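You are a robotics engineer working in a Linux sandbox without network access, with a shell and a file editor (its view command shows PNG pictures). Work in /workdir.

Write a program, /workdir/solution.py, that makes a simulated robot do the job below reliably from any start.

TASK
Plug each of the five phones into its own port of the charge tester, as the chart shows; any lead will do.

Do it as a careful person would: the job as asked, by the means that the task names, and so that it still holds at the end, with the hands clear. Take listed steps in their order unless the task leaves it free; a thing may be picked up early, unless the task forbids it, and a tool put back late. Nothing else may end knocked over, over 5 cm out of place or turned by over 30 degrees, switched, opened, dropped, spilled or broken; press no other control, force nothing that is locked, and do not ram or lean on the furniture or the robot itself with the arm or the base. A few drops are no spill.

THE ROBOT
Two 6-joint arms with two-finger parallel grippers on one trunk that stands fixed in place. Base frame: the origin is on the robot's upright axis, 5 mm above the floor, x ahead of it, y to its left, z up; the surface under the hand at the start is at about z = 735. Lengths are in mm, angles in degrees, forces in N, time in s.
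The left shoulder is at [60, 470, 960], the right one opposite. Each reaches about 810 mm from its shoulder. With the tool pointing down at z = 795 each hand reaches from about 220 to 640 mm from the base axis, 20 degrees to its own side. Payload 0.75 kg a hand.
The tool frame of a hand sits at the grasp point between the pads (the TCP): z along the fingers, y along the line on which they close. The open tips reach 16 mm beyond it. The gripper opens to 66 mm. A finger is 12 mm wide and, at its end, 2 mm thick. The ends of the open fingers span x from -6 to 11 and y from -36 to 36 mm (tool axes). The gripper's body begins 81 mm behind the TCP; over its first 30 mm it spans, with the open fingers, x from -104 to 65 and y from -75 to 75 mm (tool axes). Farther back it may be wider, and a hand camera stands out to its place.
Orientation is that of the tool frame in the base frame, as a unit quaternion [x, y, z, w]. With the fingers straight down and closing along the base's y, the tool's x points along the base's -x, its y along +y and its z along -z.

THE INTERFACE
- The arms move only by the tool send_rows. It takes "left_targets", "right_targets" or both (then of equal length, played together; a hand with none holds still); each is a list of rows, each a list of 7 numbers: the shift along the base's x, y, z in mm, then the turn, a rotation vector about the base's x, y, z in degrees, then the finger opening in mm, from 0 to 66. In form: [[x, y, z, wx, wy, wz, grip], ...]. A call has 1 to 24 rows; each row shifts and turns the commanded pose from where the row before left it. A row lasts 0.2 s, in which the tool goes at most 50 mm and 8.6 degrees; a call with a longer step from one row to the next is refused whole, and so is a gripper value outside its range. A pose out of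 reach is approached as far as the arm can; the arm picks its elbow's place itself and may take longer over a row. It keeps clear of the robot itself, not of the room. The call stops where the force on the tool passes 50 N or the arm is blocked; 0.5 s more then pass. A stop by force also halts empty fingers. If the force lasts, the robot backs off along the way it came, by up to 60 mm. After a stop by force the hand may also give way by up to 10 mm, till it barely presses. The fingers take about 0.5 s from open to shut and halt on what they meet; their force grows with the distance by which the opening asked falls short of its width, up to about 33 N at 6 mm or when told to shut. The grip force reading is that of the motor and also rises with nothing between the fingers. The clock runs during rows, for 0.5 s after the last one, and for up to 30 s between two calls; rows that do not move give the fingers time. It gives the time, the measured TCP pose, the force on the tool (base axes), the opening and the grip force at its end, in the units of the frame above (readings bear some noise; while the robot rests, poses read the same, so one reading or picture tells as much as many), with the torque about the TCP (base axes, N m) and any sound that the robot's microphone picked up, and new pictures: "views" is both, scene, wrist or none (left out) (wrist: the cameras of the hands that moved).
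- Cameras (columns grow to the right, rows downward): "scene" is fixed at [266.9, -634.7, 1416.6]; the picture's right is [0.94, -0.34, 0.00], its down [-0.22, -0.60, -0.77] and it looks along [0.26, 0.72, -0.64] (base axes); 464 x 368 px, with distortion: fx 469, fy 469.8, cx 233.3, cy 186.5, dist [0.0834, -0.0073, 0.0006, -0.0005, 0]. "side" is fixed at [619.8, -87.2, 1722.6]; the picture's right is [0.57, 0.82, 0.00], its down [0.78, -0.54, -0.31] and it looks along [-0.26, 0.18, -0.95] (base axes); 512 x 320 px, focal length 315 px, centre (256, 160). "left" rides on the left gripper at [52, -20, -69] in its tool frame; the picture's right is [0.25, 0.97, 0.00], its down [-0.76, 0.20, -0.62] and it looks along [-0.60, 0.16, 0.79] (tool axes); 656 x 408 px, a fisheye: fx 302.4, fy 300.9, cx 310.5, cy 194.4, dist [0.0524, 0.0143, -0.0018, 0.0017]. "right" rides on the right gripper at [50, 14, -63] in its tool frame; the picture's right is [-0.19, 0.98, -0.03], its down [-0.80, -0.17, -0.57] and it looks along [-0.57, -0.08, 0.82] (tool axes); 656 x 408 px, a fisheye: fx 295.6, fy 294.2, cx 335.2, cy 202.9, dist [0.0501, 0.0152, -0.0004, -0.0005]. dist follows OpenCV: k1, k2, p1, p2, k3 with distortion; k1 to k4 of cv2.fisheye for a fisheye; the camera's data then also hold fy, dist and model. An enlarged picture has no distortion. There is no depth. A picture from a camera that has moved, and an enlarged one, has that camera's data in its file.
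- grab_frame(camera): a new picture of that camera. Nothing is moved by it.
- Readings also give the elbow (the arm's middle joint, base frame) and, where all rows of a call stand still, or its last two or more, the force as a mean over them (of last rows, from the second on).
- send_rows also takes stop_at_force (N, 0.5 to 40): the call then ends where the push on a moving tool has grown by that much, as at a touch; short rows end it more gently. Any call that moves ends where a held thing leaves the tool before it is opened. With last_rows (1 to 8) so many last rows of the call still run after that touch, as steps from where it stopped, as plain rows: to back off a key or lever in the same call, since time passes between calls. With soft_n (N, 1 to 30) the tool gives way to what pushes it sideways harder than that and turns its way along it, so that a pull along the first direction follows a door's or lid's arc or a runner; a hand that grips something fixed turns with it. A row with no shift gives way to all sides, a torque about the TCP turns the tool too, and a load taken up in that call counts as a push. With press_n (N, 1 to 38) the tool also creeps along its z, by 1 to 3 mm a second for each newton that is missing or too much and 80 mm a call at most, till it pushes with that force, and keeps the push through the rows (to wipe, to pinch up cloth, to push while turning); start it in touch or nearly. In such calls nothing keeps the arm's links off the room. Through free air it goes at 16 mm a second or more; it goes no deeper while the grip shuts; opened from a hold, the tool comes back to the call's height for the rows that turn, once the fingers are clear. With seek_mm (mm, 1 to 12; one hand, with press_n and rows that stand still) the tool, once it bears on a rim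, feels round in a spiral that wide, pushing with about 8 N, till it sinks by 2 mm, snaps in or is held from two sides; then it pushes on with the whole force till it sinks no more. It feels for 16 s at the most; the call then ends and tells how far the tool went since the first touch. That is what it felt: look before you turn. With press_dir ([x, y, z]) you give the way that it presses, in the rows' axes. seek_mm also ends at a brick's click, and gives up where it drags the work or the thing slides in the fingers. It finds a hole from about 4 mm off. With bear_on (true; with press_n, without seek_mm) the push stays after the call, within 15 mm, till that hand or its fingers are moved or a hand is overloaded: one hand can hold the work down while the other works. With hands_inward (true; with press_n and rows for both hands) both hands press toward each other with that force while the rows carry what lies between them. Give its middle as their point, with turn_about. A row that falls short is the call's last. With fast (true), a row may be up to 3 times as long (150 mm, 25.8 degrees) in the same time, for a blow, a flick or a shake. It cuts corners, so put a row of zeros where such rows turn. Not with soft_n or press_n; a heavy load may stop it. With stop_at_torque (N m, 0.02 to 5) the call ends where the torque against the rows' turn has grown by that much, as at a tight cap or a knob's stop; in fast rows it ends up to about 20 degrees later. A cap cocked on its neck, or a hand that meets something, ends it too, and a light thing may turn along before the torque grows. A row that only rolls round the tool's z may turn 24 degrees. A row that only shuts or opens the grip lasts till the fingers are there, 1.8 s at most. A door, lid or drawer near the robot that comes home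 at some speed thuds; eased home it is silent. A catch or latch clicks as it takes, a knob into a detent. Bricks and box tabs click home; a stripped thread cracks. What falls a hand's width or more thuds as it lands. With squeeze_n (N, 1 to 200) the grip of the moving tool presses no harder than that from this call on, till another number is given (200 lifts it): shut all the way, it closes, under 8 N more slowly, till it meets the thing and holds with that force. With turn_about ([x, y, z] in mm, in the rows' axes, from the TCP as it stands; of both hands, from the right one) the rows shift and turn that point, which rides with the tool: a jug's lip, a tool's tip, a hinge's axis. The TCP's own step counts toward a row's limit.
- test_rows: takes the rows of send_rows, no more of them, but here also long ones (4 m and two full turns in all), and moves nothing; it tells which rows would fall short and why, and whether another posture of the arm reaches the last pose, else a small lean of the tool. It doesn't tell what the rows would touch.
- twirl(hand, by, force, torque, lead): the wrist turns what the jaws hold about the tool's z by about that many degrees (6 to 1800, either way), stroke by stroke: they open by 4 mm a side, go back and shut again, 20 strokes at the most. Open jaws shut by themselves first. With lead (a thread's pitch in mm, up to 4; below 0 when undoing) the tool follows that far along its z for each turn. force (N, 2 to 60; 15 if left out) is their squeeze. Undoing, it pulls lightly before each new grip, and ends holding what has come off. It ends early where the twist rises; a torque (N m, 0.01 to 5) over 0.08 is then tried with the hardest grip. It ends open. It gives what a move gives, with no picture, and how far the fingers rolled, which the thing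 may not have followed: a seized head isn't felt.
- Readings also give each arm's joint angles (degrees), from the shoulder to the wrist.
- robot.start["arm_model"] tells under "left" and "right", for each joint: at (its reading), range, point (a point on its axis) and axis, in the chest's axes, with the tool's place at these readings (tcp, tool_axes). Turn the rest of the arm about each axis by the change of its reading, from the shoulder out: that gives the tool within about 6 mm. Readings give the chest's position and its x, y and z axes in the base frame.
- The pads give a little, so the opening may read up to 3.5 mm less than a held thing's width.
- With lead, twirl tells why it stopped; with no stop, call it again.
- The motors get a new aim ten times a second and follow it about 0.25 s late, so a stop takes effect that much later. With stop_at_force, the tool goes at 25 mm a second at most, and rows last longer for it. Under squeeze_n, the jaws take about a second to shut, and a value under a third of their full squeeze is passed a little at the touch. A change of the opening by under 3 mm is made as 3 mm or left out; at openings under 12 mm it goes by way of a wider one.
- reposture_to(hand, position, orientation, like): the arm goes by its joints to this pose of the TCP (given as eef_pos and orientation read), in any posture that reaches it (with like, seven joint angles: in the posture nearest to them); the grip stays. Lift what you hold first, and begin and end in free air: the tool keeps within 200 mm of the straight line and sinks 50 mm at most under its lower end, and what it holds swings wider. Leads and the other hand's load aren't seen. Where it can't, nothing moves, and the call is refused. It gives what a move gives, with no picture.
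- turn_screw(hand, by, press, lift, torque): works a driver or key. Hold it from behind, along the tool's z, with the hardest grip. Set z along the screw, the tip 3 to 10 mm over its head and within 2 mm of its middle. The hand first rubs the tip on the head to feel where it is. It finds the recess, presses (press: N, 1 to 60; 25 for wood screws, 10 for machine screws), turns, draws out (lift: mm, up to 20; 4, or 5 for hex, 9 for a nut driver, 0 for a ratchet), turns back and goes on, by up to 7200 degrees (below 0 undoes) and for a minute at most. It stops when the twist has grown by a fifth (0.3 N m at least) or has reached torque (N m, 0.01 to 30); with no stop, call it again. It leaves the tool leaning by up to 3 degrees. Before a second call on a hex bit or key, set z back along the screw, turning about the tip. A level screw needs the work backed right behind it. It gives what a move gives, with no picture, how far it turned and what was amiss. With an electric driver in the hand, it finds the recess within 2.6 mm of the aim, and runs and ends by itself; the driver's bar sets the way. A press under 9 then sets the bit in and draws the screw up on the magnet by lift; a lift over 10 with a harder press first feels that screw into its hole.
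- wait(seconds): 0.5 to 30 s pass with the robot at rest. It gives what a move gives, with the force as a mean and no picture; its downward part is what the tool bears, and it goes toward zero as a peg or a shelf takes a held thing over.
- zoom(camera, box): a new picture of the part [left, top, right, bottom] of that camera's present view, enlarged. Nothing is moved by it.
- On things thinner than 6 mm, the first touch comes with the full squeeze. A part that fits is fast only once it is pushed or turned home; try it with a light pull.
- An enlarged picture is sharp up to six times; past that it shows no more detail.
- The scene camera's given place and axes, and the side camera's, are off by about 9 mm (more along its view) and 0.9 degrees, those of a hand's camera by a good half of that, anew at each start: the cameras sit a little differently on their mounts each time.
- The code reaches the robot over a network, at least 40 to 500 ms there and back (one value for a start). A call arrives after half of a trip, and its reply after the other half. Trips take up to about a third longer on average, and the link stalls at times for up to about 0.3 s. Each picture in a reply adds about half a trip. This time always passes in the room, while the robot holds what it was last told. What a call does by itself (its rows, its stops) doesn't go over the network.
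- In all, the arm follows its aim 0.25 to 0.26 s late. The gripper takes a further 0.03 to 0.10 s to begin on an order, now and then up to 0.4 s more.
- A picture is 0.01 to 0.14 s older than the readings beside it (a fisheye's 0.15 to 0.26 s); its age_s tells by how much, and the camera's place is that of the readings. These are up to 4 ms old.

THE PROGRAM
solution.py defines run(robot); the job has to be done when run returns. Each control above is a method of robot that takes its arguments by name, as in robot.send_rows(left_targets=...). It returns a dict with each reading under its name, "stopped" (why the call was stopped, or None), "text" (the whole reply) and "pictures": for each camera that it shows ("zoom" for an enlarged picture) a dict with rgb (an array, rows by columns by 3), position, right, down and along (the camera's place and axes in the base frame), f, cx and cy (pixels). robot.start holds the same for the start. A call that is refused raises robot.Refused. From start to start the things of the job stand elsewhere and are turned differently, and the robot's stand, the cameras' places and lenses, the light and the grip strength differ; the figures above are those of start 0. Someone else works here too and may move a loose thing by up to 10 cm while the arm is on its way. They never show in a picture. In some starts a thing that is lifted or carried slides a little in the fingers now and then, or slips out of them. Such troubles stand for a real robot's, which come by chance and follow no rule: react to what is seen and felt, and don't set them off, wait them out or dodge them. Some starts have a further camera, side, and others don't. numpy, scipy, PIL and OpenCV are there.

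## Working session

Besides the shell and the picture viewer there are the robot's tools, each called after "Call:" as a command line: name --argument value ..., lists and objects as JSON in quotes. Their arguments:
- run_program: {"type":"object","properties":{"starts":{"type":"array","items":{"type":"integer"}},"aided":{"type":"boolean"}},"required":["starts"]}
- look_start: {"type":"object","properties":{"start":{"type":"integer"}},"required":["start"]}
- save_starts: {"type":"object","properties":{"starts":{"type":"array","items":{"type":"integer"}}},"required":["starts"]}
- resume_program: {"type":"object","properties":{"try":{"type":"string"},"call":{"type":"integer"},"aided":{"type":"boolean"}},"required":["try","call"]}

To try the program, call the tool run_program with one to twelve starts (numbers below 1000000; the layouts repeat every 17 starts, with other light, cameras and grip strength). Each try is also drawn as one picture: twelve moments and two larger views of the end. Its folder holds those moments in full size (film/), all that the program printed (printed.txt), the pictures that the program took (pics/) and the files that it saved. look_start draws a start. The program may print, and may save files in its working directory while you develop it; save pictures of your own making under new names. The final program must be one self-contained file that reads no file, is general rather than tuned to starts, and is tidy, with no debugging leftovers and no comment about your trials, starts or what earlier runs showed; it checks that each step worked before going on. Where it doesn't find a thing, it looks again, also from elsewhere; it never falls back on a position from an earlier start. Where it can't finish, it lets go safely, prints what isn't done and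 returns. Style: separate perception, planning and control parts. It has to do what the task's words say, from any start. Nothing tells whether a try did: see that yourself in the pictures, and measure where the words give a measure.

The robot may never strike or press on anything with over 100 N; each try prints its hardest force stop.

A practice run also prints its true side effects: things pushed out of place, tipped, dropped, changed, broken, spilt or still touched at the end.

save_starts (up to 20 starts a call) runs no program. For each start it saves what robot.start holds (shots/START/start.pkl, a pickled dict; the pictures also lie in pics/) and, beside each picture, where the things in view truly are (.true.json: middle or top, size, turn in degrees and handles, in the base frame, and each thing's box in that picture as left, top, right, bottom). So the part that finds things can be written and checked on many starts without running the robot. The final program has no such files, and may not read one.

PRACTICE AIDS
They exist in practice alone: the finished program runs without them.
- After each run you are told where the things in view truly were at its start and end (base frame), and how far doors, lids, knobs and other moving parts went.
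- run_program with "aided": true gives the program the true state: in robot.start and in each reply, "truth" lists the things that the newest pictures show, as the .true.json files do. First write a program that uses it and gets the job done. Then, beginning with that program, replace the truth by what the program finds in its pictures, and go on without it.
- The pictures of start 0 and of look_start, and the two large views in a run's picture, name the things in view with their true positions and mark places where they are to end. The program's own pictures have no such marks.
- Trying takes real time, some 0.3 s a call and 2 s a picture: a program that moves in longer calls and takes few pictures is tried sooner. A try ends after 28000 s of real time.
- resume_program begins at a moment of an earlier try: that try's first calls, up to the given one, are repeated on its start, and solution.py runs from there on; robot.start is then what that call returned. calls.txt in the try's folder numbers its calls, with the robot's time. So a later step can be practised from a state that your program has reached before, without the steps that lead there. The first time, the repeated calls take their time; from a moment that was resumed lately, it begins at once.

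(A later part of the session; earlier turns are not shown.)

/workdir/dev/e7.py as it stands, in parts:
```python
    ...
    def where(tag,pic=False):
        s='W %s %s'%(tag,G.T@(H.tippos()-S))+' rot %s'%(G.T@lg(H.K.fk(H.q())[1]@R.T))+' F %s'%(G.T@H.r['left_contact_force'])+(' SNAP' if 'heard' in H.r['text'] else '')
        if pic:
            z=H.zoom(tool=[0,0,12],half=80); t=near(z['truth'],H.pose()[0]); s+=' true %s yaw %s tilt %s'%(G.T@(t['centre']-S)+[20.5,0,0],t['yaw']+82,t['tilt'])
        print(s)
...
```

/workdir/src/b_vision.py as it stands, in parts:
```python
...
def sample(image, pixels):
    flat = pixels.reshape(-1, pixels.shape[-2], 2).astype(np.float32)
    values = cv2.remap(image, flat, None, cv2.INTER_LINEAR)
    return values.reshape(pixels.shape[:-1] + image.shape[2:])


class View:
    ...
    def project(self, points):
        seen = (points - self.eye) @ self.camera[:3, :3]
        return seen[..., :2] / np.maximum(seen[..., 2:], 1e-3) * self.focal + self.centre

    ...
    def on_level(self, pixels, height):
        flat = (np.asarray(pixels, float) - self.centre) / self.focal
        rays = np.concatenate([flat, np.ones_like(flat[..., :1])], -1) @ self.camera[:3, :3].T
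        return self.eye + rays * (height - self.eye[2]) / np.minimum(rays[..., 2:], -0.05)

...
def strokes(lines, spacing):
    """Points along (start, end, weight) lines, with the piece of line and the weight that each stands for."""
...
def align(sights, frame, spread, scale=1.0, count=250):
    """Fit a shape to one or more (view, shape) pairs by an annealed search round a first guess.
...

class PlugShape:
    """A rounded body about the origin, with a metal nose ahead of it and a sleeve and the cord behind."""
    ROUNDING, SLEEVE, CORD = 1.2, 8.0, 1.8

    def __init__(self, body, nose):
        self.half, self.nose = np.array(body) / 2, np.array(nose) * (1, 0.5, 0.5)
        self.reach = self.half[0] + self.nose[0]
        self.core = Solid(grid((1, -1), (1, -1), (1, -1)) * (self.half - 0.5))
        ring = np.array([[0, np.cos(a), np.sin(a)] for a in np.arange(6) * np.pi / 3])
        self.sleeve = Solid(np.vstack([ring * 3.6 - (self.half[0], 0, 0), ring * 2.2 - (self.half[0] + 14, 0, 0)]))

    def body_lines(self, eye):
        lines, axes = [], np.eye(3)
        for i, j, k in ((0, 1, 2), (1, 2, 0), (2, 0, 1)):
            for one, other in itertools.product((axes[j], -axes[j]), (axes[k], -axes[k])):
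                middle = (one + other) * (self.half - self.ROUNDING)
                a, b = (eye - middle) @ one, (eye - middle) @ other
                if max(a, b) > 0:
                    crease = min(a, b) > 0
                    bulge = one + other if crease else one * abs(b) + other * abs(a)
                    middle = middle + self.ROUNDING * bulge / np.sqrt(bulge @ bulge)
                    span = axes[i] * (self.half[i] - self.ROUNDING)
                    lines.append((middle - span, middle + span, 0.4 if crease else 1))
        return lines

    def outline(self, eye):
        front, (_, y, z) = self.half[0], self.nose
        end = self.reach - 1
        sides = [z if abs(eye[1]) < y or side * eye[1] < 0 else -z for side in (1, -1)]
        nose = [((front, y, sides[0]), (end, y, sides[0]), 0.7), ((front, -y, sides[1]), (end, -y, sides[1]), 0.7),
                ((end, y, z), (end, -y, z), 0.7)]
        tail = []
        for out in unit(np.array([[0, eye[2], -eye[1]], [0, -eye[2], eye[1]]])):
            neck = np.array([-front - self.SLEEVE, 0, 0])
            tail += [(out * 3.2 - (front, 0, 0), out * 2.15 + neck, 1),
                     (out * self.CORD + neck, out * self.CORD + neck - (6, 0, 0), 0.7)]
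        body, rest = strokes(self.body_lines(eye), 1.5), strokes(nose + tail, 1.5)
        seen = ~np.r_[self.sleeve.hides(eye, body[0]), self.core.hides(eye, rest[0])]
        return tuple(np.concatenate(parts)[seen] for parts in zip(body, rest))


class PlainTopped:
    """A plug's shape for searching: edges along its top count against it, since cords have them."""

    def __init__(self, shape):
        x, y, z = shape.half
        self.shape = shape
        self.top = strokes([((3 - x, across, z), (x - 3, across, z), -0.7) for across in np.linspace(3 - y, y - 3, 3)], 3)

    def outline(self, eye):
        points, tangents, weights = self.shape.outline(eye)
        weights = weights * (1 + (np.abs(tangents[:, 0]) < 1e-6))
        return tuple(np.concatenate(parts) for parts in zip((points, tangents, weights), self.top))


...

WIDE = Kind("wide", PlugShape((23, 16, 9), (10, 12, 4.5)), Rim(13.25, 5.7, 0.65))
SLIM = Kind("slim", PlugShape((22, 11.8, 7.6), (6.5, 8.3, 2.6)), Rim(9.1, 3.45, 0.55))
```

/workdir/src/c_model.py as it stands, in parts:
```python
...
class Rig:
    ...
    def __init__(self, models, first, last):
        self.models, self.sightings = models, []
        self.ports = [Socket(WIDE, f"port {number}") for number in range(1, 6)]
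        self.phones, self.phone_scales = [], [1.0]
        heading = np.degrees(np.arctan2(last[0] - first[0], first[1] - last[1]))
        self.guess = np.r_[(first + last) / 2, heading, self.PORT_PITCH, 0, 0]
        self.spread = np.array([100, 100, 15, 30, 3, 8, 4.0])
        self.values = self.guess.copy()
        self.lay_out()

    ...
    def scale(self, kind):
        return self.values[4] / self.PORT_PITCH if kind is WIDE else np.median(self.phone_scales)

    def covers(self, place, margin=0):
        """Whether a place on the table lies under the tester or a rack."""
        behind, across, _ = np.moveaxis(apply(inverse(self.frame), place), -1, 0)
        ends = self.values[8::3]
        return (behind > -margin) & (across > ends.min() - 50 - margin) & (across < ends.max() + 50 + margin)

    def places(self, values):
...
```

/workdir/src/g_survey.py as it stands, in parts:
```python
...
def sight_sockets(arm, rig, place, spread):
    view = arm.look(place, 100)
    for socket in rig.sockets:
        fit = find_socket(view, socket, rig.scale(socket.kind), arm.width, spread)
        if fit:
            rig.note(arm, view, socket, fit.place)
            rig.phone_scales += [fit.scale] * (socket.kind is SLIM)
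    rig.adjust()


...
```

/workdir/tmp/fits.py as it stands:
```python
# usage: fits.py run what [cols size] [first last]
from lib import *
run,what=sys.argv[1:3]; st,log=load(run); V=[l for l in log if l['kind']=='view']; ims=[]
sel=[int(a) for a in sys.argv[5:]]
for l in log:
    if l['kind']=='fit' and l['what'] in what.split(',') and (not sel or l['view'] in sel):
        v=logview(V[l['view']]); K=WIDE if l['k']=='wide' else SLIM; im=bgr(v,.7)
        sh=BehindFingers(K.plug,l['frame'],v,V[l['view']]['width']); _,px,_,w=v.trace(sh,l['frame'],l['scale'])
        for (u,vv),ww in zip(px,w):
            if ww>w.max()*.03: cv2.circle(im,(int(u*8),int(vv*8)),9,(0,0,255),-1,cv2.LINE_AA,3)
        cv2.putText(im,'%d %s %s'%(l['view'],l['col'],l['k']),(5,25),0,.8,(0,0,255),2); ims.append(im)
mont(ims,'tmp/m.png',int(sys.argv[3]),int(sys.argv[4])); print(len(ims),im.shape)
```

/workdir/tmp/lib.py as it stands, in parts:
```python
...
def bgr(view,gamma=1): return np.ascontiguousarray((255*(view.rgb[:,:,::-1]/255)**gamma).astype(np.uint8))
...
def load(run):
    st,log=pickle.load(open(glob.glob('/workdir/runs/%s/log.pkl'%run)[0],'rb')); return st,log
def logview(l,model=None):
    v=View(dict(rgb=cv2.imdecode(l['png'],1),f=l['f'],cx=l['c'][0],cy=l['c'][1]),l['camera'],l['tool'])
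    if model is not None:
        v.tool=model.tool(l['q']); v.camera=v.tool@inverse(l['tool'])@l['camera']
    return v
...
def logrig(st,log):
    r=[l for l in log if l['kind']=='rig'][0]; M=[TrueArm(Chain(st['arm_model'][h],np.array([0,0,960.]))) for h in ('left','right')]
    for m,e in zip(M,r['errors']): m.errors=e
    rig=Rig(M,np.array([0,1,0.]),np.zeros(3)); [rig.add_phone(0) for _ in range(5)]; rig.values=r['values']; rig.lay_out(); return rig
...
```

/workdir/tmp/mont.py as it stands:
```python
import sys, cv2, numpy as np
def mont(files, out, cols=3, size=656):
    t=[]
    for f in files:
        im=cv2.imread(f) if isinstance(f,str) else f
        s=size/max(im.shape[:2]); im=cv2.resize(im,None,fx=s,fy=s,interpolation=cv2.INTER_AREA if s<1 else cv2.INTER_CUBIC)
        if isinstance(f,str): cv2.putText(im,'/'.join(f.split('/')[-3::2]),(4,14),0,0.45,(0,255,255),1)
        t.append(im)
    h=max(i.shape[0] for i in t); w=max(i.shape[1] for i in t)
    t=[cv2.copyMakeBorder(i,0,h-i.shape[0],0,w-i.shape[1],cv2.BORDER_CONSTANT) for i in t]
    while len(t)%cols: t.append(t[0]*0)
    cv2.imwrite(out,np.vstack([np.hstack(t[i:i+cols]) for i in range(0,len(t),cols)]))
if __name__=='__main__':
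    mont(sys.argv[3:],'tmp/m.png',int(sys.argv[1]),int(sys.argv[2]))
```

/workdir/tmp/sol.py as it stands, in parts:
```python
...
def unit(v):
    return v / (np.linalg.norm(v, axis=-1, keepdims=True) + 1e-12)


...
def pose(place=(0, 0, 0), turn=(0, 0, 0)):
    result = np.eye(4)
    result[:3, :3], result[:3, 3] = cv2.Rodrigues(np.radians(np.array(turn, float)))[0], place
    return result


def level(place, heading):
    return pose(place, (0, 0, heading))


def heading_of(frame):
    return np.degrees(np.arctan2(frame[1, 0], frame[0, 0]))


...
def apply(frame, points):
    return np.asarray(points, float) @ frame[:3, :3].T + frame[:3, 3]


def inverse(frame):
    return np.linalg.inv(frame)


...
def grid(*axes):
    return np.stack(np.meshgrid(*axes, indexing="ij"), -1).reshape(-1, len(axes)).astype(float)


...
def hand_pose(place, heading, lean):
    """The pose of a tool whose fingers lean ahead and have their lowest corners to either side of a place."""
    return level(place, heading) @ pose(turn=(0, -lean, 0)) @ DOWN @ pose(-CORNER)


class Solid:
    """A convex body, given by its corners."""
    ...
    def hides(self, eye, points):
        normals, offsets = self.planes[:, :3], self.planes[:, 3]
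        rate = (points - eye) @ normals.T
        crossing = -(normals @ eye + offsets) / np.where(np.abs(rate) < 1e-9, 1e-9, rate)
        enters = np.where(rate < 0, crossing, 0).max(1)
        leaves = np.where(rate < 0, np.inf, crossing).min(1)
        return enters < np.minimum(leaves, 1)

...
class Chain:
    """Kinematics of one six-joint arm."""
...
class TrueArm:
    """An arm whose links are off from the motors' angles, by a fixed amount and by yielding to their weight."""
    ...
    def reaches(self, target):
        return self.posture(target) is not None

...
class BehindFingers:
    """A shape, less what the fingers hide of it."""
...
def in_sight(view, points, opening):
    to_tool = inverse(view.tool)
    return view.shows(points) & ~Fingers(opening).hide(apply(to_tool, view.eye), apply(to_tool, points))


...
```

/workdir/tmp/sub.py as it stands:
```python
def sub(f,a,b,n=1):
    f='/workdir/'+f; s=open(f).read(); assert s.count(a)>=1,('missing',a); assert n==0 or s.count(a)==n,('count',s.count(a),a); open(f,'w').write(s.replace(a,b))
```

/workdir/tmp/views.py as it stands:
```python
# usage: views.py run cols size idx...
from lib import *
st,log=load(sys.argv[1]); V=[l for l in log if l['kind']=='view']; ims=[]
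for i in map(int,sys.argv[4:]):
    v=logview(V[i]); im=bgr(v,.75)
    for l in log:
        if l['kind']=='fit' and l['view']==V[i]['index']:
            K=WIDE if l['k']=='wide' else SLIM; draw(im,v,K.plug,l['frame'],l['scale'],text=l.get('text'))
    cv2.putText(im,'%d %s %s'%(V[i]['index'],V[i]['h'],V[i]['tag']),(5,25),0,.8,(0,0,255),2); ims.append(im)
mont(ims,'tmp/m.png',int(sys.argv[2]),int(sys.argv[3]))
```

View /workdir/tmp/m.png

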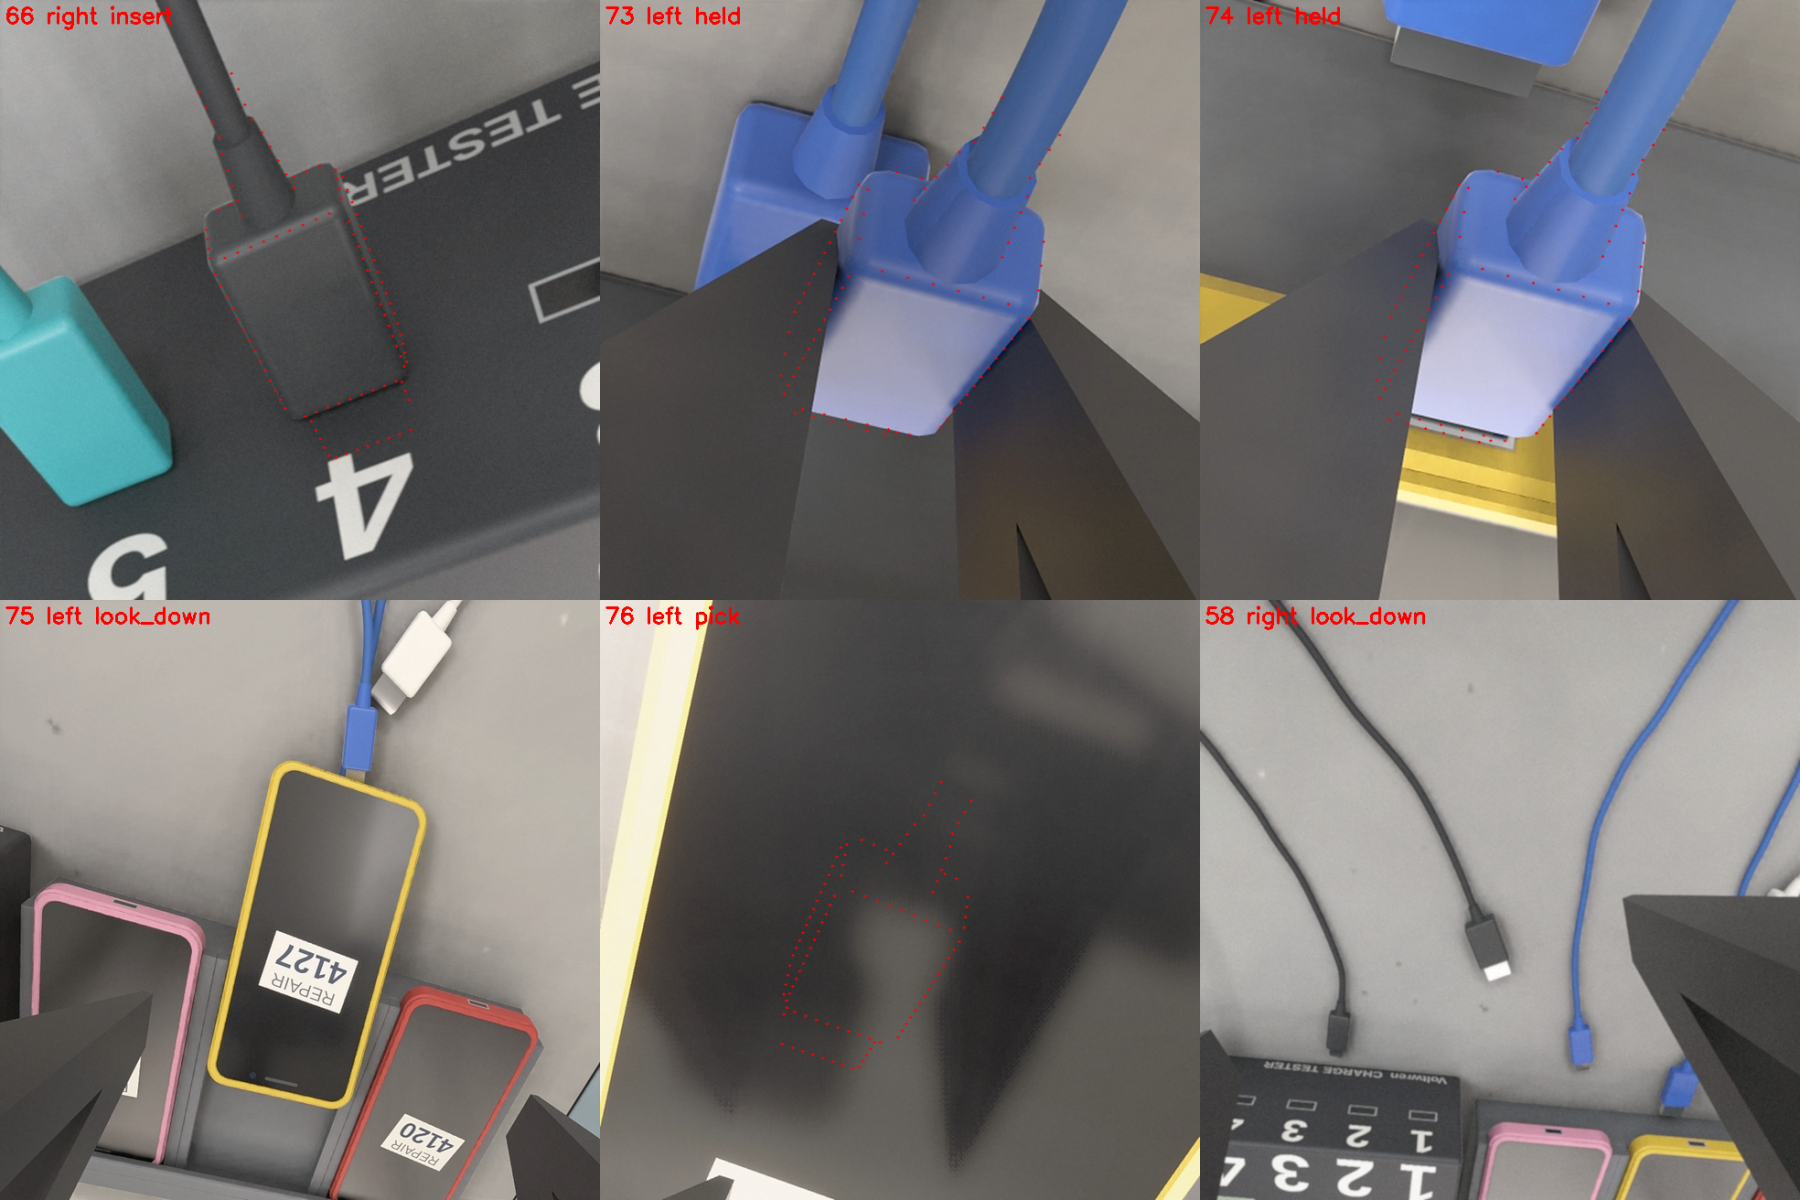

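```bash
cd /workdir && grep -v '^ *$' runs/013_start35/printed.txt | grep 'plug\|push\|ready\|TROUBLE\|width' | awk '/blue slim/{s=1} /blue wide/{s=0} !s' | cut -c1-75; echo; grep -v '^ *$' runs/013_start0/printed.txt | sed -n '191,300p' | grep 'plug\|push\|ready\|TROUBLE\|width\|heard\|held'| cut -c1-110 | head -50
```

```text
[('green wide plug', np.float64(0.64)), ('blue wide plug', np.float64(0.66)
green slim plug phone [('right', 30)]
   width 10.9 body 11.9
   ready 0 [-2.68 -0.22 -0.43 -0.07 -0.08  0.16]
   push 1 0 [ 0.19  0.21 -0.52 -0.01 -0.04  0.14] 
   push 2.5 2 [ 2.34 -0.05 -0.33  0.08 -0.15 -0.15] 
   push 4 4 [ 2.94  0.03 -1.13 -0.05 -0.04 -0.01] 
   push 6.6 4 [ 3.5  -0.13 -1.23 -0.11 -0.01 -0.17] 
   push 6.6 8 [ 6.84 -0.7  -0.83  0.34 -0.16 -0.16] SNAP
   push 6.6 0 [ 6.83 -0.6  -1.2   0.12 -0.05 -0.04] 
green wide plug port 5 [('right', 30)]
   width 15.1 body 16.3
   ready 0 [-2.45  0.23 -0.11  0.03 -0.11  0.14]
   push 1 0 [ 0.67  0.33 -0.42 -0.04 -0.02  0.2 ] 
   push 2.5 2 [ 1.7   0.11 -0.84 -0.09  0.09  0.11] 
   push 4 4 [ 2.85 -0.03 -0.99  0.05  0.33 -0.12] 
   push 10.2 4 [ 5.38 -0.07 -1.25 -0.17  0.53 -0.24] 
   push 10.2 8 [ 9.76 -0.43 -1.25  0.22  0.42  0.05] SNAP
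   push 10.2 0 [ 9.63 -0.53 -0.87 -0.08  0.16 -0.23] 
black slim plug phone []
black wide plug port 4 [('right', 30)]
   width 15.1 body 16.3
   ready 1 [-3.45  0.19  0.06 -0.03 -0.09  0.08]
   push 1 0 [ 1.34  0.13 -0.35 -0.12 -0.19 -0.1 ] 
   push 2.5 2 [ 3.07 -0.7  -0.36 -0.1  -0.05 -0.08] 
   push 4 4 [ 4.82 -0.7  -0.57  0.04  0.17 -0.15] 
   push 10.2 4 [ 8.29 -0.23 -0.53 -0.1   0.2  -0.11] 
   push 10.2 8 [10.56 -0.41 -0.96  0.2   0.39 -0.18] SNAP
   push 10.2 0 [10.57 -0.44 -0.33 -0.07  0.15 -0.26] 
blue wide plug port 1 [('left', 30)]
TROUBLE the left arm was stopped: stopped in row 5 (left hand): the force o
purple slim plug phone [('right', 30)]
   width 10.9 body 11.9
   ready 1 [-2.66 -0.47  0.14 -0.2   0.04  0.1 ]
   push 1 0 [-0.04  1.46  0.03 -0.18  0.16  0.18] 
   push 2.5 2 [ 1.52  1.26 -0.85 -0.23  0.08  0.1 ] 
   push 4 4 [ 1.54  1.1  -0.98 -0.28  0.37  0.36] 
   ready 0 [-3.13 -0.   -0.15 -0.25 -0.05  0.19]
   push 1 0 [ 0.98  0.79 -0.53 -0.2  -0.08  0.11] 
   push 2.5 2 [ 1.98  0.69 -1.01 -0.18  0.09 -0.06] 
   push 4 4 [ 1.97  0.69 -1.05 -0.32  0.38  0.37] 
   ready 1 [-1.1   0.14  1.32 -0.2   0.01 -0.04]
   push 1 0 [-0.94  0.3   1.52 -0.18 -0.02 -0.03] 
   push 2.5 2 [ 1.57  0.41  3.04  0.   -0.19 -0.08] 
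   push 4 4 [ 2.72  0.14  3.89  0.05 -0.09 -0.17] 
   push 6.6 4 [ 2.96  0.14  4.1  -0.05 -0.08 -0.13] 
   push 6.6 8 [ 6.48 -0.16  5.83  0.55 -0.6  -0.47] SNAP
   push 6.6 0 [ 6.48 -0.06  6.09  0.17 -0.55 -0.05] 
purple wide plug port 3 [('right', 30)]
TROUBLE the right arm cannot reach
white slim plug phone [('left', 30)]
   width 10.9 body 11.9
   ready 1 [-2.8  -0.31 -0.11  0.05  0.19  0.04]
   push 1 0 [-0.04 -2.76  2.55 -0.09 -0.11 -0.34] 
   push 2.5 2 [ 0.68 -2.96  3.37 -0.25 -0.23 -0.03] 
   ready 0 [-3.47 -0.34 -0.31 -0.24 -0.12 -0.13]
   push 1 0 [-0.2  -0.69 -0.11 -0.13 -0.08 -0.19] 
   push 2.5 2 [ 1.26 -1.   -0.08 -0.04  0.2  -0.16] 
   push 4 4 [ 2.37 -0.5  -0.27 -0.01  0.15  0.15] 
   ready 0 [-4.27  0.    0.74  0.07 -0.16 -0.15]
   push 1 0 [ 0.94 -0.03  0.07  0.07 -0.09 -0.21] 
   push 2.5 2 [ 2.5  -0.83  0.02 -0.24 -0.02  0.28] 
   push 4 4 [ 3.11 -1.03 -0.21  0.1   0.23 -0.29] 
   push 6.6 4 [ 3.36 -0.99 -0.32  0.11  0.39 -0.13] 
   push 6.6 8 [ 7.03 -0.7  -0.1  -0.06  0.38 -0.19] SNAP
   push 6.6 0 [ 7.01 -0.58 -0.08  0.23  0.14  0.02] 
white wide plug port 2 []

   held 91 q 0.09 [-1.7  -0.24 -1.66  0.78 -2.18 -0.05] ('slim', [516.0, -131.0, 775.0], 8.0, 91)
purple wide plug port 3 [('right', 30)]
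   width 14.7 body 15.8
   held 97 q 0.54 [ 1.8   0.02 -0.25  0.25 -0.68  0.01] ('wide', [457.0, -174.0, 796.0], -5.0, 90)
   held 99 q 0.56 [ 1.79  0.04 -0.21  0.46 -0.74  0.13] ('wide', [463.0, -1.0, 764.0], 8.0, 90)
   ready 3 [-0.91  0.27  1.04 -0.05 -0.17  0.14]
   push 1 0 [-0.06  0.83  0.34 -0.1  -0.02  0.16] 
   push 2.5 2 [1.44 0.6  0.39 0.03 0.14 0.4 ] 
   push 4 4 [3.52 0.56 0.26 0.04 0.06 0.15] 
   [call 496] ['heard: snap']
   push 9.9 4 [8.37 0.79 0.2  0.08 0.32 0.05] SNAP
   push 9.9 0 [ 8.46  0.57  0.01 -0.09  0.34  0.  ] 
   held 100 q 0.58 [ 0.62 -0.05 -1.14 -0.27 10.41 -0.83] ('wide', [494.0, 4.0, 777.0], 8.0, 89)
white slim plug phone [('left', 30)]
   width 0.0 body 11.9
   held 106 q 0.07 [ 2.04 -0.35 -0.89 -0.41  4.86 -0.37] ('slim', [444.0, 248.0, 747.0], 81.0, 89)
   held 108 q 0.21 [ 0.03 -0.18 -2.03 -0.27  8.77 -0.68] ('wide', [456.0, 302.0, 739.0], -4.0, 90)
   ready 1 [-2.31 -0.25 -0.14 -0.04 -0.05 -0.01]
   push 1 0 [ 1.35 -2.5   2.49 -0.31 -0.28 -0.17] 
   push 2.5 2 [ 6.96  2.8   3.76 -0.33 -0.5   0.39] 
   push 4 4 [12.32  3.11  6.64 -0.68 -0.53  0.65] 
   push 6.6 4 [15.13  3.42  8.05 -0.79 -0.7   0.73] 
   push 6.6 8 [21.76 11.2   9.36 -0.99 -1.23  1.98] 
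   push 6.6 12 [27.56 15.48 10.89 -1.3  -1.6   2.38] 
   push 6.6 16 [34.95 20.6  13.77 -1.6  -1.91  3.31] 
   push 6.6 20 [41.29 25.27 16.22 -1.95 -2.45  4.12] 
   push 6.6 25 [49.9  31.42 19.88 -2.17 -3.48  5.14] 
   push 6.6 30 [55.44 37.26 21.43 -2.4  -3.81  5.84] 
   push 6.6 0 [15.37 -5.42 10.43 -1.63 -1.32  0.02] 
   held 109 q 0.05 [-0.36 -0.11 -0.24  1.18 -4.09 -1.03] ('wide', [456.0, 302.0, 739.0], -4.0, 90)
white wide plug port 2 [('left', 30)]
   width 14.7 body 15.8
   held 115 q 0.26 [ 1.21  0.04  0.34 -0.79  3.6   0.55] ('wide', [452.0, 303.0, 782.0], -3.0, 63)
   held 117 q 0.22 [ 0.31 -0.2  -0.68 -0.16  8.85  0.05] ('wide', [453.0, 31.0, 757.0], 9.0, 62)
   ready 3 [-2.15  0.11  0.47 -0.05 -0.18  0.13]
   push 1 0 [-0.87 -1.02 -1.74  0.09 -0.23 -0.04] 
   push 2.5 2 [ 3.52  0.56 -1.75  0.21 -0.08  0.04] 
   push 4 4 [ 3.64 -0.33 -2.85  0.29  0.19 -0.31] 
   push 9.9 4 [ 3.6  -2.78 -4.1   0.29  0.45 -0.66] 
   push 9.9 8 [14.74  3.06 -2.54 -0.05  0.41  0.52] 
   push 9.9 12 [15.16  3.06 -2.71 -0.02  0.4   0.36] 
TROUBLE the left arm was stopped: stopped in row 3 (left hand): the arm was blocked (hand on something outside
```

```bash
cd /workdir
cat > tmp/t9.py <<'E'
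from lib import *
import json
st,log=load('013_start0')
M=[TrueArm(Chain(st['arm_model'][h],np.array([0,0,960.]))) for h in ('left','right')]
print(M[0].chain.limits.T)
for s in range(17):
    T=json.load(open('shots/%d/pics/000_scene.true.json'%s)); T=T if isinstance(T,list) else T['things']
    p=[t for t in T if t['name']=='cased phone']
    if not p: print(s,'none'); continue
    p=p[0]; f=level(p['centre'],p['yaw']+90)@pose((-70,-219,0)); f[2,3]=775; out=[]
    for y in (300,219,137,64,32,0,-32,-64,-135,-217):
        g=f@pose((-4*(abs(y)<100),y,0)); r=''
        for m,n in zip(M,'LR'):
            ok=[l for l in range(10,50,3) if m.reaches(g@hand_pose((-12,0,-4),0,l))]
            if ok: r+='%s%d-%d'%(n,ok[0],ok[-1])
        out.append(r or 'XXX')
    print(s,f[:2,3].round(),round(heading_of(f)),' '.join(out))
E
python3 tmp/t9.py
```

```text
[[-175. -104.    2. -175. -105. -175.]
 [ 175.   70.  178.  175.  126.  175.]]
0 [511.   5.] 8 L10-49 L10-49 L10-49 L10-49 L10-49R31-49 L25-49R19-49 R13-49 R10-49 R10-49 R10-49
1 [ 518. -147.] 0 L10-49 L10-49 L31-49R22-49 R10-49 R10-49 R10-49 R10-49 R10-49 R10-49 R10-49
2 [ 479. -324.] -4 L28-49R13-49 R10-49 R10-49 R10-49 R10-49 R10-49 R10-49 R10-49 R10-40 R10-22
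3 [516. -68.] 0 L10-49 L10-49 L10-49 L25-49R22-49 L46-49R13-49 R10-49 R10-49 R10-49 R10-49 R10-49
4 [ 499. -332.] 0 L37-49R10-49 R10-49 R10-49 R10-49 R10-49 R10-49 R10-49 R10-49 R10-25 R10-25
5 [ 431. -390.] -14 R10-49 R10-49 R10-49 R10-49 R10-49 R10-49 R10-49 R10-43 R10-34 R10-19
6 [ 548. -400.] 4 R10-49 R10-49 R10-49 R10-49 R10-49 R10-46 R10-28 R10-28 R10-40 R10-49
7 [ 542. -246.] 2 L13-49 R19-49 R10-49 R10-49 R10-49 R10-49 R10-49 R10-49 R10-49 R10-28
8 [505. 209.] 8 L10-22 L10-49 L10-49 L10-49 L10-49 L10-49 L10-49 L10-49 L10-49 R25-49
9 [ 500. -421.] -4 R10-49 R10-49 R10-49 R10-49 R10-49 R10-49 R10-43 R10-22 R10-25 R10-40
10 [ 411. -604.] -12 R10-49 R10-49 R10-43 R10-19 R10-19 R10-19 R10-31 R10-37 R10-46 R10-49
11 [ 495. -544.] -12 R10-49 R10-49 R10-49 R10-49 R10-43 R10-37 R10-25 R10-25 R10-37 R10-49
12 [ 506. -570.] -3 R10-49 R10-49 R10-49 R10-25 R10-25 R10-25 R10-37 R10-40 R10-49 R10-49
13 [ 543. -252.] 4 L13-49 R16-49 R10-49 R10-49 R10-49 R10-49 R10-49 R10-49 R10-49 R10-28
14 [ 496. -426.] -6 R10-49 R10-49 R10-49 R10-49 R10-49 R10-49 R10-46 R10-37 R10-25 R10-40
15 [ 565. -234.] 3 L16-49 R28-49 R10-49 R10-49 R10-49 R10-49 R10-49 R10-49 R10-49 R10-28
16 [ 465. -158.] -15 L10-49 L10-49 L22-49R16-49 L49-49R10-49 R10-49 R10-49 R10-49 R10-49 R10-49 R10-49
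```

```bash
cd /workdir && grep -h -o '^rig \[[^]]\{0,38\}' runs/01[123]*/printed.txt; cat > tmp/t9.py <<'E'
from lib import *
st,log=load('013_start0')
M=[TrueArm(Chain(st['arm_model'][h],np.array([0,0,960.]))) for h in ('left','right')]
for le in (24,15):
  TrueArm.LEAST_ELBOW=le
  for y in (0,32,64,100):
    print(le,y,[(l,max(x for x in range(400,640,4) if M[0].reaches(level((x,y,775),0)@hand_pose((-14,0,-4),0,l)))) for l in (20,30,35,40,45)])
TrueArm.LEAST_ELBOW=24
print('grasp leans by heading')
for x,y in ((500,0),(450,0),(400,0),(350,0),(450,100),(450,200),(450,300),(450,400),(350,300)):
    out=[]
    for h in (-120,-90,-60,-30,0,30,60,90,120):
        ok=[l for l in range(0,40,5) if all(M[0].reaches(hand_pose((x,y,z),h,l)) for z in (735,800))]
        out.append('%6s'%('%d-%d'%(ok[0],ok[-1]) if ok else '.'))
    print(x,y,''.join(out))
E
python3 tmp/t9.py
```

```text
rig [ 508.83  -43.87  785.69  -14.41   32.1
rig [ 502.46  129.4   789.5     8.13   33.4
rig [ 513.92  -66.94  782.18    0.18   32.5
rig [ 497.32   40.18  790.56   -2.46   32.7
rig [ 494.76   22.63  787.21   -0.32   32.1
rig [ 521.32  -44.32  775.3     4.8    31.7
rig [ 524.99  108.89  784.98    2.16   32.3
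rig [ 506.02    7.33  775.81    8.03   31.6
rig [ 514.07  -66.72  782.39    0.18   32.5
24 0 [(20, 504), (30, 536), (35, 548), (40, 560), (45, 568)]
24 32 [(20, 544), (30, 572), (35, 588), (40, 596), (45, 604)]
24 64 [(20, 576), (30, 604), (35, 620), (40, 632), (45, 636)]
24 100 [(20, 604), (30, 636), (35, 636), (40, 636), (45, 636)]
15 0 [(20, 504), (30, 536), (35, 548), (40, 560), (45, 568)]
15 32 [(20, 544), (30, 572), (35, 588), (40, 596), (45, 604)]
15 64 [(20, 576), (30, 604), (35, 620), (40, 632), (45, 636)]
15 100 [(20, 604), (30, 636), (35, 636), (40, 636), (45, 636)]
grasp leans by heading
500 0      . 25-35 20-35 20-35 30-35     .     .     .     .
450 0  30-30 10-35 10-35 10-35 15-35     .     .     .     .
400 0   0-35  0-35  0-35  0-35  0-35  0-35   0-5   0-5     .
350 0   0-35  0-35  0-30  0-35  0-35  0-35  0-20  0-10     .
450 100   0-35  0-35  0-35  0-35  0-35  0-35  0-35  0-20  0-15
450 200   0-35  0-35  0-35  0-25  0-35  0-35  0-35  0-35  0-30
450 300   0-35  0-35  0-35  0-20  0-35  0-35  0-35  0-35  0-35
450 400   0-35  0-35  0-35  0-35  0-20  0-35  0-35  0-35  0-35
350 300   0-35  0-35  0-35  0-10  0-35  0-35  0-35  0-35  0-35
```

```bash
cd /workdir && cat > tmp/ed.py <<'E'
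import re
s=open('src/b_vision.py').read()
a=s.index('class PlugShape:'); b=s.index('class PlainTopped:')
s=s[:a]+'''class PlugShape:
    """A rounded body about the origin, with a tapered metal nose ahead of it and a sleeve and the cord behind."""
    ROUNDING, TAPER, SLEEVE, COLLAR, NECK, CORD = 1.2, 2.0, 8.0, 3.05, 2.25, 1.8

    def __init__(self, body, nose):
        self.half, self.nose = np.array(body) / 2, np.array(nose) * (1, 0.5, 0.5)
        self.reach = self.half[0] + self.nose[0]
        self.core = Solid(grid((1, -1), (1, -1), (1, -1)) * (self.half - 0.5))
        ring = np.array([[0, np.cos(a), np.sin(a)] for a in np.arange(6) * np.pi / 3])
        self.sleeve = Solid(np.vstack([ring * 3.4 - (self.half[0], 0, 0), ring * 2.2 - (self.half[0] + 14, 0, 0)]))

    def body_lines(self, eye):
        lines, axes = [], np.eye(3)
        for i, j, k in ((0, 1, 2), (1, 2, 0), (2, 0, 1)):
            for one, other in itertools.product((axes[j], -axes[j]), (axes[k], -axes[k])):
                middle = (one + other) * (self.half - self.ROUNDING)
                a, b = (eye - middle) @ one, (eye - middle) @ other
                if max(a, b) > 0:
                    crease = min(a, b) > 0
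                    bulge = one + other if crease else one * abs(b) + other * abs(a)
                    middle = middle + self.ROUNDING * bulge / np.sqrt(bulge @ bulge)
                    span = axes[i] * (self.half[i] - self.ROUNDING)
                    lines.append((middle - span, middle + span, 0.3 if crease else 1))
        return lines

    def nose_lines(self, eye):
        front, (_, y, z), end = self.half[0], self.nose, self.reach - self.TAPER
        left, right = (z if abs(eye[1]) < y or side * eye[1] < 0 else -z for side in (1, -1))
        return [((front, y, left), (end, y, left), 0.6), ((front, -y, right), (end, -y, right), 0.6),
                ((end, y, z), (end, -y, z), 0.6)]

    def tail_lines(self, eye):
        back, neck = np.array([-self.half[0], 0, 0]), np.array([-self.half[0] - self.SLEEVE, 0, 0])
        up, aside = unit(np.array([[0, eye[1], eye[2]], [0, eye[2], -eye[1]]]))
        lines = []
        for out in (aside, -aside):
            lines += [(back + out * self.COLLAR, neck + out * self.NECK, 1),
                      (neck + out * self.CORD, neck + out * self.CORD - (4, 0, 0), 0.4)]
        arc = [neck + self.NECK * (aside * np.cos(a) + up * np.sin(a)) for a in np.linspace(0, np.pi, 6)]
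        return lines + [(a, b, 0.7) for a, b in zip(arc, arc[1:])]

    def outline(self, eye):
        body, rest = strokes(self.body_lines(eye), 1.5), strokes(self.nose_lines(eye) + self.tail_lines(eye), 1.5)
        seen = ~np.r_[self.sleeve.hides(eye, body[0]), self.core.hides(eye, rest[0])]
        return tuple(np.concatenate(parts)[seen] for parts in zip(body, rest))


'''+s[b:]
open('src/b_vision.py','w').write(s)
E
python3 tmp/ed.py; cat > tmp/shape.py <<'E'
# joint least squares of plug dimensions on edge residuals
from lib import *
kind=sys.argv[1]; K=WIDE if kind=='wide' else SLIM
S={'013_start0':(0.9898,11.75/12),'013_start35':(1.0165,12.05/12)}
groups=[]
for run in S:
    st,log=load(run); V=[l for l in log if l['kind']=='view']; F=[l for l in log if l['kind']=='fit' and l['k']==kind]; s=S[run][kind!='wide']
    for i,l in enumerate(F):
        if l['what']=='lying' and F[i-1]['what']=='lying': vs=[F[i-1]['view'],l['view']]
        elif l['what']=='held' and F[i-1]['what']=='down': vs=[l['view']]
        else: continue
        views=[logview(V[j]) for j in vs]
        fit=align([(v,BehindFingers(K.plug,l['frame'],v,V[j]['width'])) for v,j in zip(views,vs)],l['frame'],[1,.4,.6,1,2,1,0],s*(12/11.8 if kind!='wide' else 1))
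        if fit.quality>.52: groups.append((views,[V[j]['width'] for j in vs],fit.frame,s,l['what']))
print(len(groups))
def shape(p):
    class P(PlugShape): ROUNDING,TAPER,SLEEVE,COLLAR,NECK,CORD=p[3:9]
    return P(p[:3],(K.plug.nose[0],p[9],K.plug.nose[2]*2))
p0=np.r_[K.plug.half*2,PlugShape.ROUNDING,PlugShape.TAPER,PlugShape.SLEEVE,PlugShape.COLLAR,PlugShape.NECK,1.8,K.plug.nose[1]*2]
if kind!='wide': p0[:3]*=12/p0[1]
def lines(sh,eye): return sh.body_lines(eye)+sh.nose_lines(eye)+sh.tail_lines(eye)
T=np.linspace(.1,.9,7)
def pts(sh,eye):
    L=lines(sh,eye); a=np.array([l[0] for l in L],float); b=np.array([l[1] for l in L],float)
    return (a[:,None]+(b-a)[:,None]*T[:,None]).reshape(-1,3),np.repeat(b-a,7,0),np.repeat([l[2] for l in L],7),len(sh.body_lines(eye))*7
x=np.r_[p0,np.zeros(6*len(groups))]
for it,R in enumerate((12,8,5,4)):
    sh=shape(x[:10]); obs=[]
    for g,(views,ws,f0,s,_) in enumerate(groups):
        d=x[10+6*g:16+6*g]; f=f0@pose(d[:3],d[3:])
        for v,w in zip(views,ws):
            eye=apply(inverse(f),v.eye)/s; P,tg,wt,nb=pts(sh,eye); W=apply(f,P*s)
            ok=~np.r_[sh.sleeve.hides(eye,P[:nb]),sh.core.hides(eye,P[nb:])]&in_sight(v,W,w-.6)&(wt>.35)
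            px=v.project(W); n=unit(v.project(apply(f,(P+.01*tg)*s))-px)[:,::-1]*(1,-1)
            o=np.arange(-R,R+.01,.25); prof=sample(cv2.GaussianBlur(v.rgb,(0,0),1.2),px[:,None]+n[:,None]*o[:,None]); gr=np.linalg.norm(prof[:,4:]-prof[:,:-4],axis=2); k=gr.argmax(1)
            ok&=(gr.max(1)>4)&(k>0)&(k<gr.shape[1]-1); obs.append((g,v,eye,ok,px+n*o[k+2][:,None],n))
    def res(x):
        sh=shape(x[:10]); r=[(x[:10]-p0)/[1,.001 if len(sys.argv)>2 else 1,1,.3,1,1,1,1,1,1],x[10:]/3]
        for g,v,eye,ok,t,n in obs:
            d=x[10+6*g:16+6*g]; key=(tuple(x[:10]),id(v))
            if key not in cache: cache[key]=pts(sh,eye)[0]
            r.append(((v.project(apply(groups[g][2]@pose(d[:3],d[3:]),cache[key]*groups[g][3]))-t)*n).sum(1)[ok])
        return np.concatenate(r)
    cache={}; sol_=least_squares(res,x,loss='cauchy',f_scale=R/6,max_nfev=25); x=sol_.x; print(x[:10],np.median(np.abs(sol_.fun)))
E
python3 tmp/shape.py wide & python3 tmp/shape.py slim > tmp/o.txt; wait; cat tmp/o.txt
```

```text
8
[24.21 15.95  9.17  1.65  2.44  8.23  3.23  2.45  1.78 12.15] 0.6190401058212782
[24.25 15.97  9.2   1.7   2.42  8.22  3.24  2.44  1.78 12.24] 0.5357073173793849
[24.39 16.04  9.33  1.95  2.52  8.12  3.23  2.43  1.78 12.22] 0.4695285204851823
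[24.48 16.1   9.41  2.08  2.6   8.07  3.24  2.43  1.78 12.19] 0.43285310124557635
13
[22.81 11.86  7.69  1.15  1.26  8.11  3.13  2.36  1.82  8.21] 0.7845548039679393
[23.09 11.98  7.87  1.59  1.49  7.88  3.13  2.35  1.82  8.06] 0.667805860159653
[23.02 11.99  7.83  1.59  1.56  7.84  3.12  2.34  1.81  8.04] 0.5462897627849362
[23.05 12.    7.83  1.64  1.65  7.79  3.13  2.33  1.81  8.07] 0.493009283720397
```

```bash
cd /workdir && cat > tmp/ed.py <<'E'
from sub import sub
sub('src/b_vision.py','1.2, 2.0, 8.0, 3.05, 2.25, 1.8','1.65, 1.55, 8.0, 3.2, 2.4, 1.8')
sub('src/b_vision.py','PlugShape((23, 16, 9), (10, 12, 4.5))','PlugShape((24.3, 16, 9.2), (9, 12.1, 4.5))')
sub('src/b_vision.py','PlugShape((22, 11.8, 7.6), (6.5, 8.3, 2.6))','PlugShape((23, 12, 7.8), (6.5, 8.2, 2.6))')
sub('src/b_vision.py','''ring * 2.2 - (self.half[0] + 14, 0, 0)]))
''','''ring * 2.2 - (self.half[0] + 14, 0, 0)]))
        self.envelope = [Solid(grid((1, -1), (1, -1), (1, -1)) * (self.half + (1.3, 1.3, 0))),
                         Solid(grid((0, self.reach + 1.5), (1, -1), (1, -1)) * (1, self.nose[1] + 1.5, self.nose[2])),
                         Solid(np.vstack([ring * 5 - (self.half[0], 0, 0), ring * 3.8 - (self.half[0] + 22, 0, 0)]))]
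''')
sub('src/c_model.py','''np.median(self.phone_scales)

    def covers(self, place, margin=0):
        """Whether a place on the table lies under the tester or a rack."""
        behind, across, _ = np.moveaxis(apply(inverse(self.frame), place), -1, 0)
        ends = self.values[8::3]
        return (behind > -margin) & (across > ends.min() - 50 - margin) & (across < ends.max() + 50 + margin)
''','''np.median(self.slim_scales)

    @property
    def span(self):
        return self.values[8::3].min() - 50, self.values[8::3].max() + 50

    def front(self, across):
        """How far the tester's or the racks' front lies behind the ports, and how high it stands."""
        tester = np.abs(across) < 2.75 * self.values[4]
        return np.where(tester, 0, self.values[5] - 1), np.where(tester, 72 * self.scale(WIDE), 48)

    def covers(self, places, margin=0):
        """Whether places on the table lie under the tester or a rack."""
        behind, across, _ = np.moveaxis(apply(inverse(self.frame), places), -1, 0)
        return (behind > self.front(across)[0] - margin) & (across > self.span[0]) & (across < self.span[1])
''')
sub('src/c_model.py','self.phones, self.phone_scales = [], [1.0]','self.phones, self.slim_scales = [], [1.0]')
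sub('src/g_survey.py','''            rig.phone_scales += [fit.scale] * (socket.kind is SLIM)
''','')
E
python3 tmp/ed.py
cat >> src/d_find.py <<'E'
def find_marks(view, rig, opening):
    """Spots of the table at which something lies: whatever is narrow and dark or coloured, or thin and bright."""
    middle = view.on_level(view.centre, rig.table)
    per_mm = view.focal / np.linalg.norm(middle - view.eye)
    image = cv2.resize(view.rgb, None, fx=1.5 / per_mm, fy=1.5 / per_mm, interpolation=cv2.INTER_AREA) + 2
    image = cv2.GaussianBlur(image, (0, 0), 0.7)
    broad, thin = (cv2.getStructuringElement(cv2.MORPH_ELLIPSE, (n, n)) for n in (31, 11))
    grey = image.mean(2)
    ground = cv2.medianBlur(image.clip(0, 255).astype(np.uint8), 41).astype(np.float32)
    dark = (image / np.minimum(cv2.morphologyEx(image, cv2.MORPH_CLOSE, broad), 1.15 * ground)).min(2) < 0.62
    bright = (grey > 1.06 * cv2.morphologyEx(grey, cv2.MORPH_OPEN, thin)) & (grey > 0.97 * ground.mean(2))
    mask = cv2.morphologyEx((dark | bright).astype(np.uint8), cv2.MORPH_OPEN, np.ones((2, 2), np.uint8))
    spots = view.on_level(np.argwhere(mask)[:, ::-1] * per_mm / 1.5 - 0.5, rig.table + 2)
    return spots[in_sight(view, spots, opening - 2) & ~rig.covers(spots, 3)]


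E
cat > tmp/t10.py <<'E'
from lib import *
ims=[]
for run,idx in (('013_start0',67),('013_start0',102),('013_start35',58),('012_start36',-5),('012_start38',-5),('012_start40',-5),('012_start41',-4),('011_start39',-4),('011_start42',-3),('012_start38',-4),('012_start36',-3),('012_start41',-3)):
    st,log=load(run); rig=logrig(st,log); V=[l for l in log if l['kind']=='view']; l=V[idx]; v=logview(l); t=time.time(); m=find_marks(v,rig,l['width']); t=time.time()-t
    im=bgr(v,1)
    for u,w in v.project(m): im[int(w),int(u)]=(0,0,255)
    ims.append(im); print(len(m),round(t,2),end='; ')
mont(ims,'tmp/m.png',4,490)
E
python3 tmp/t10.py
```

```text
14432 0.11; 8972 0.11; 11617 0.11; 20923 0.14; 22733 0.14; 19582 0.13; 10739 0.12; 13369 0.12; 4751 0.13; 12628 0.13; 5035 0.13; 3825 0.11; 
```

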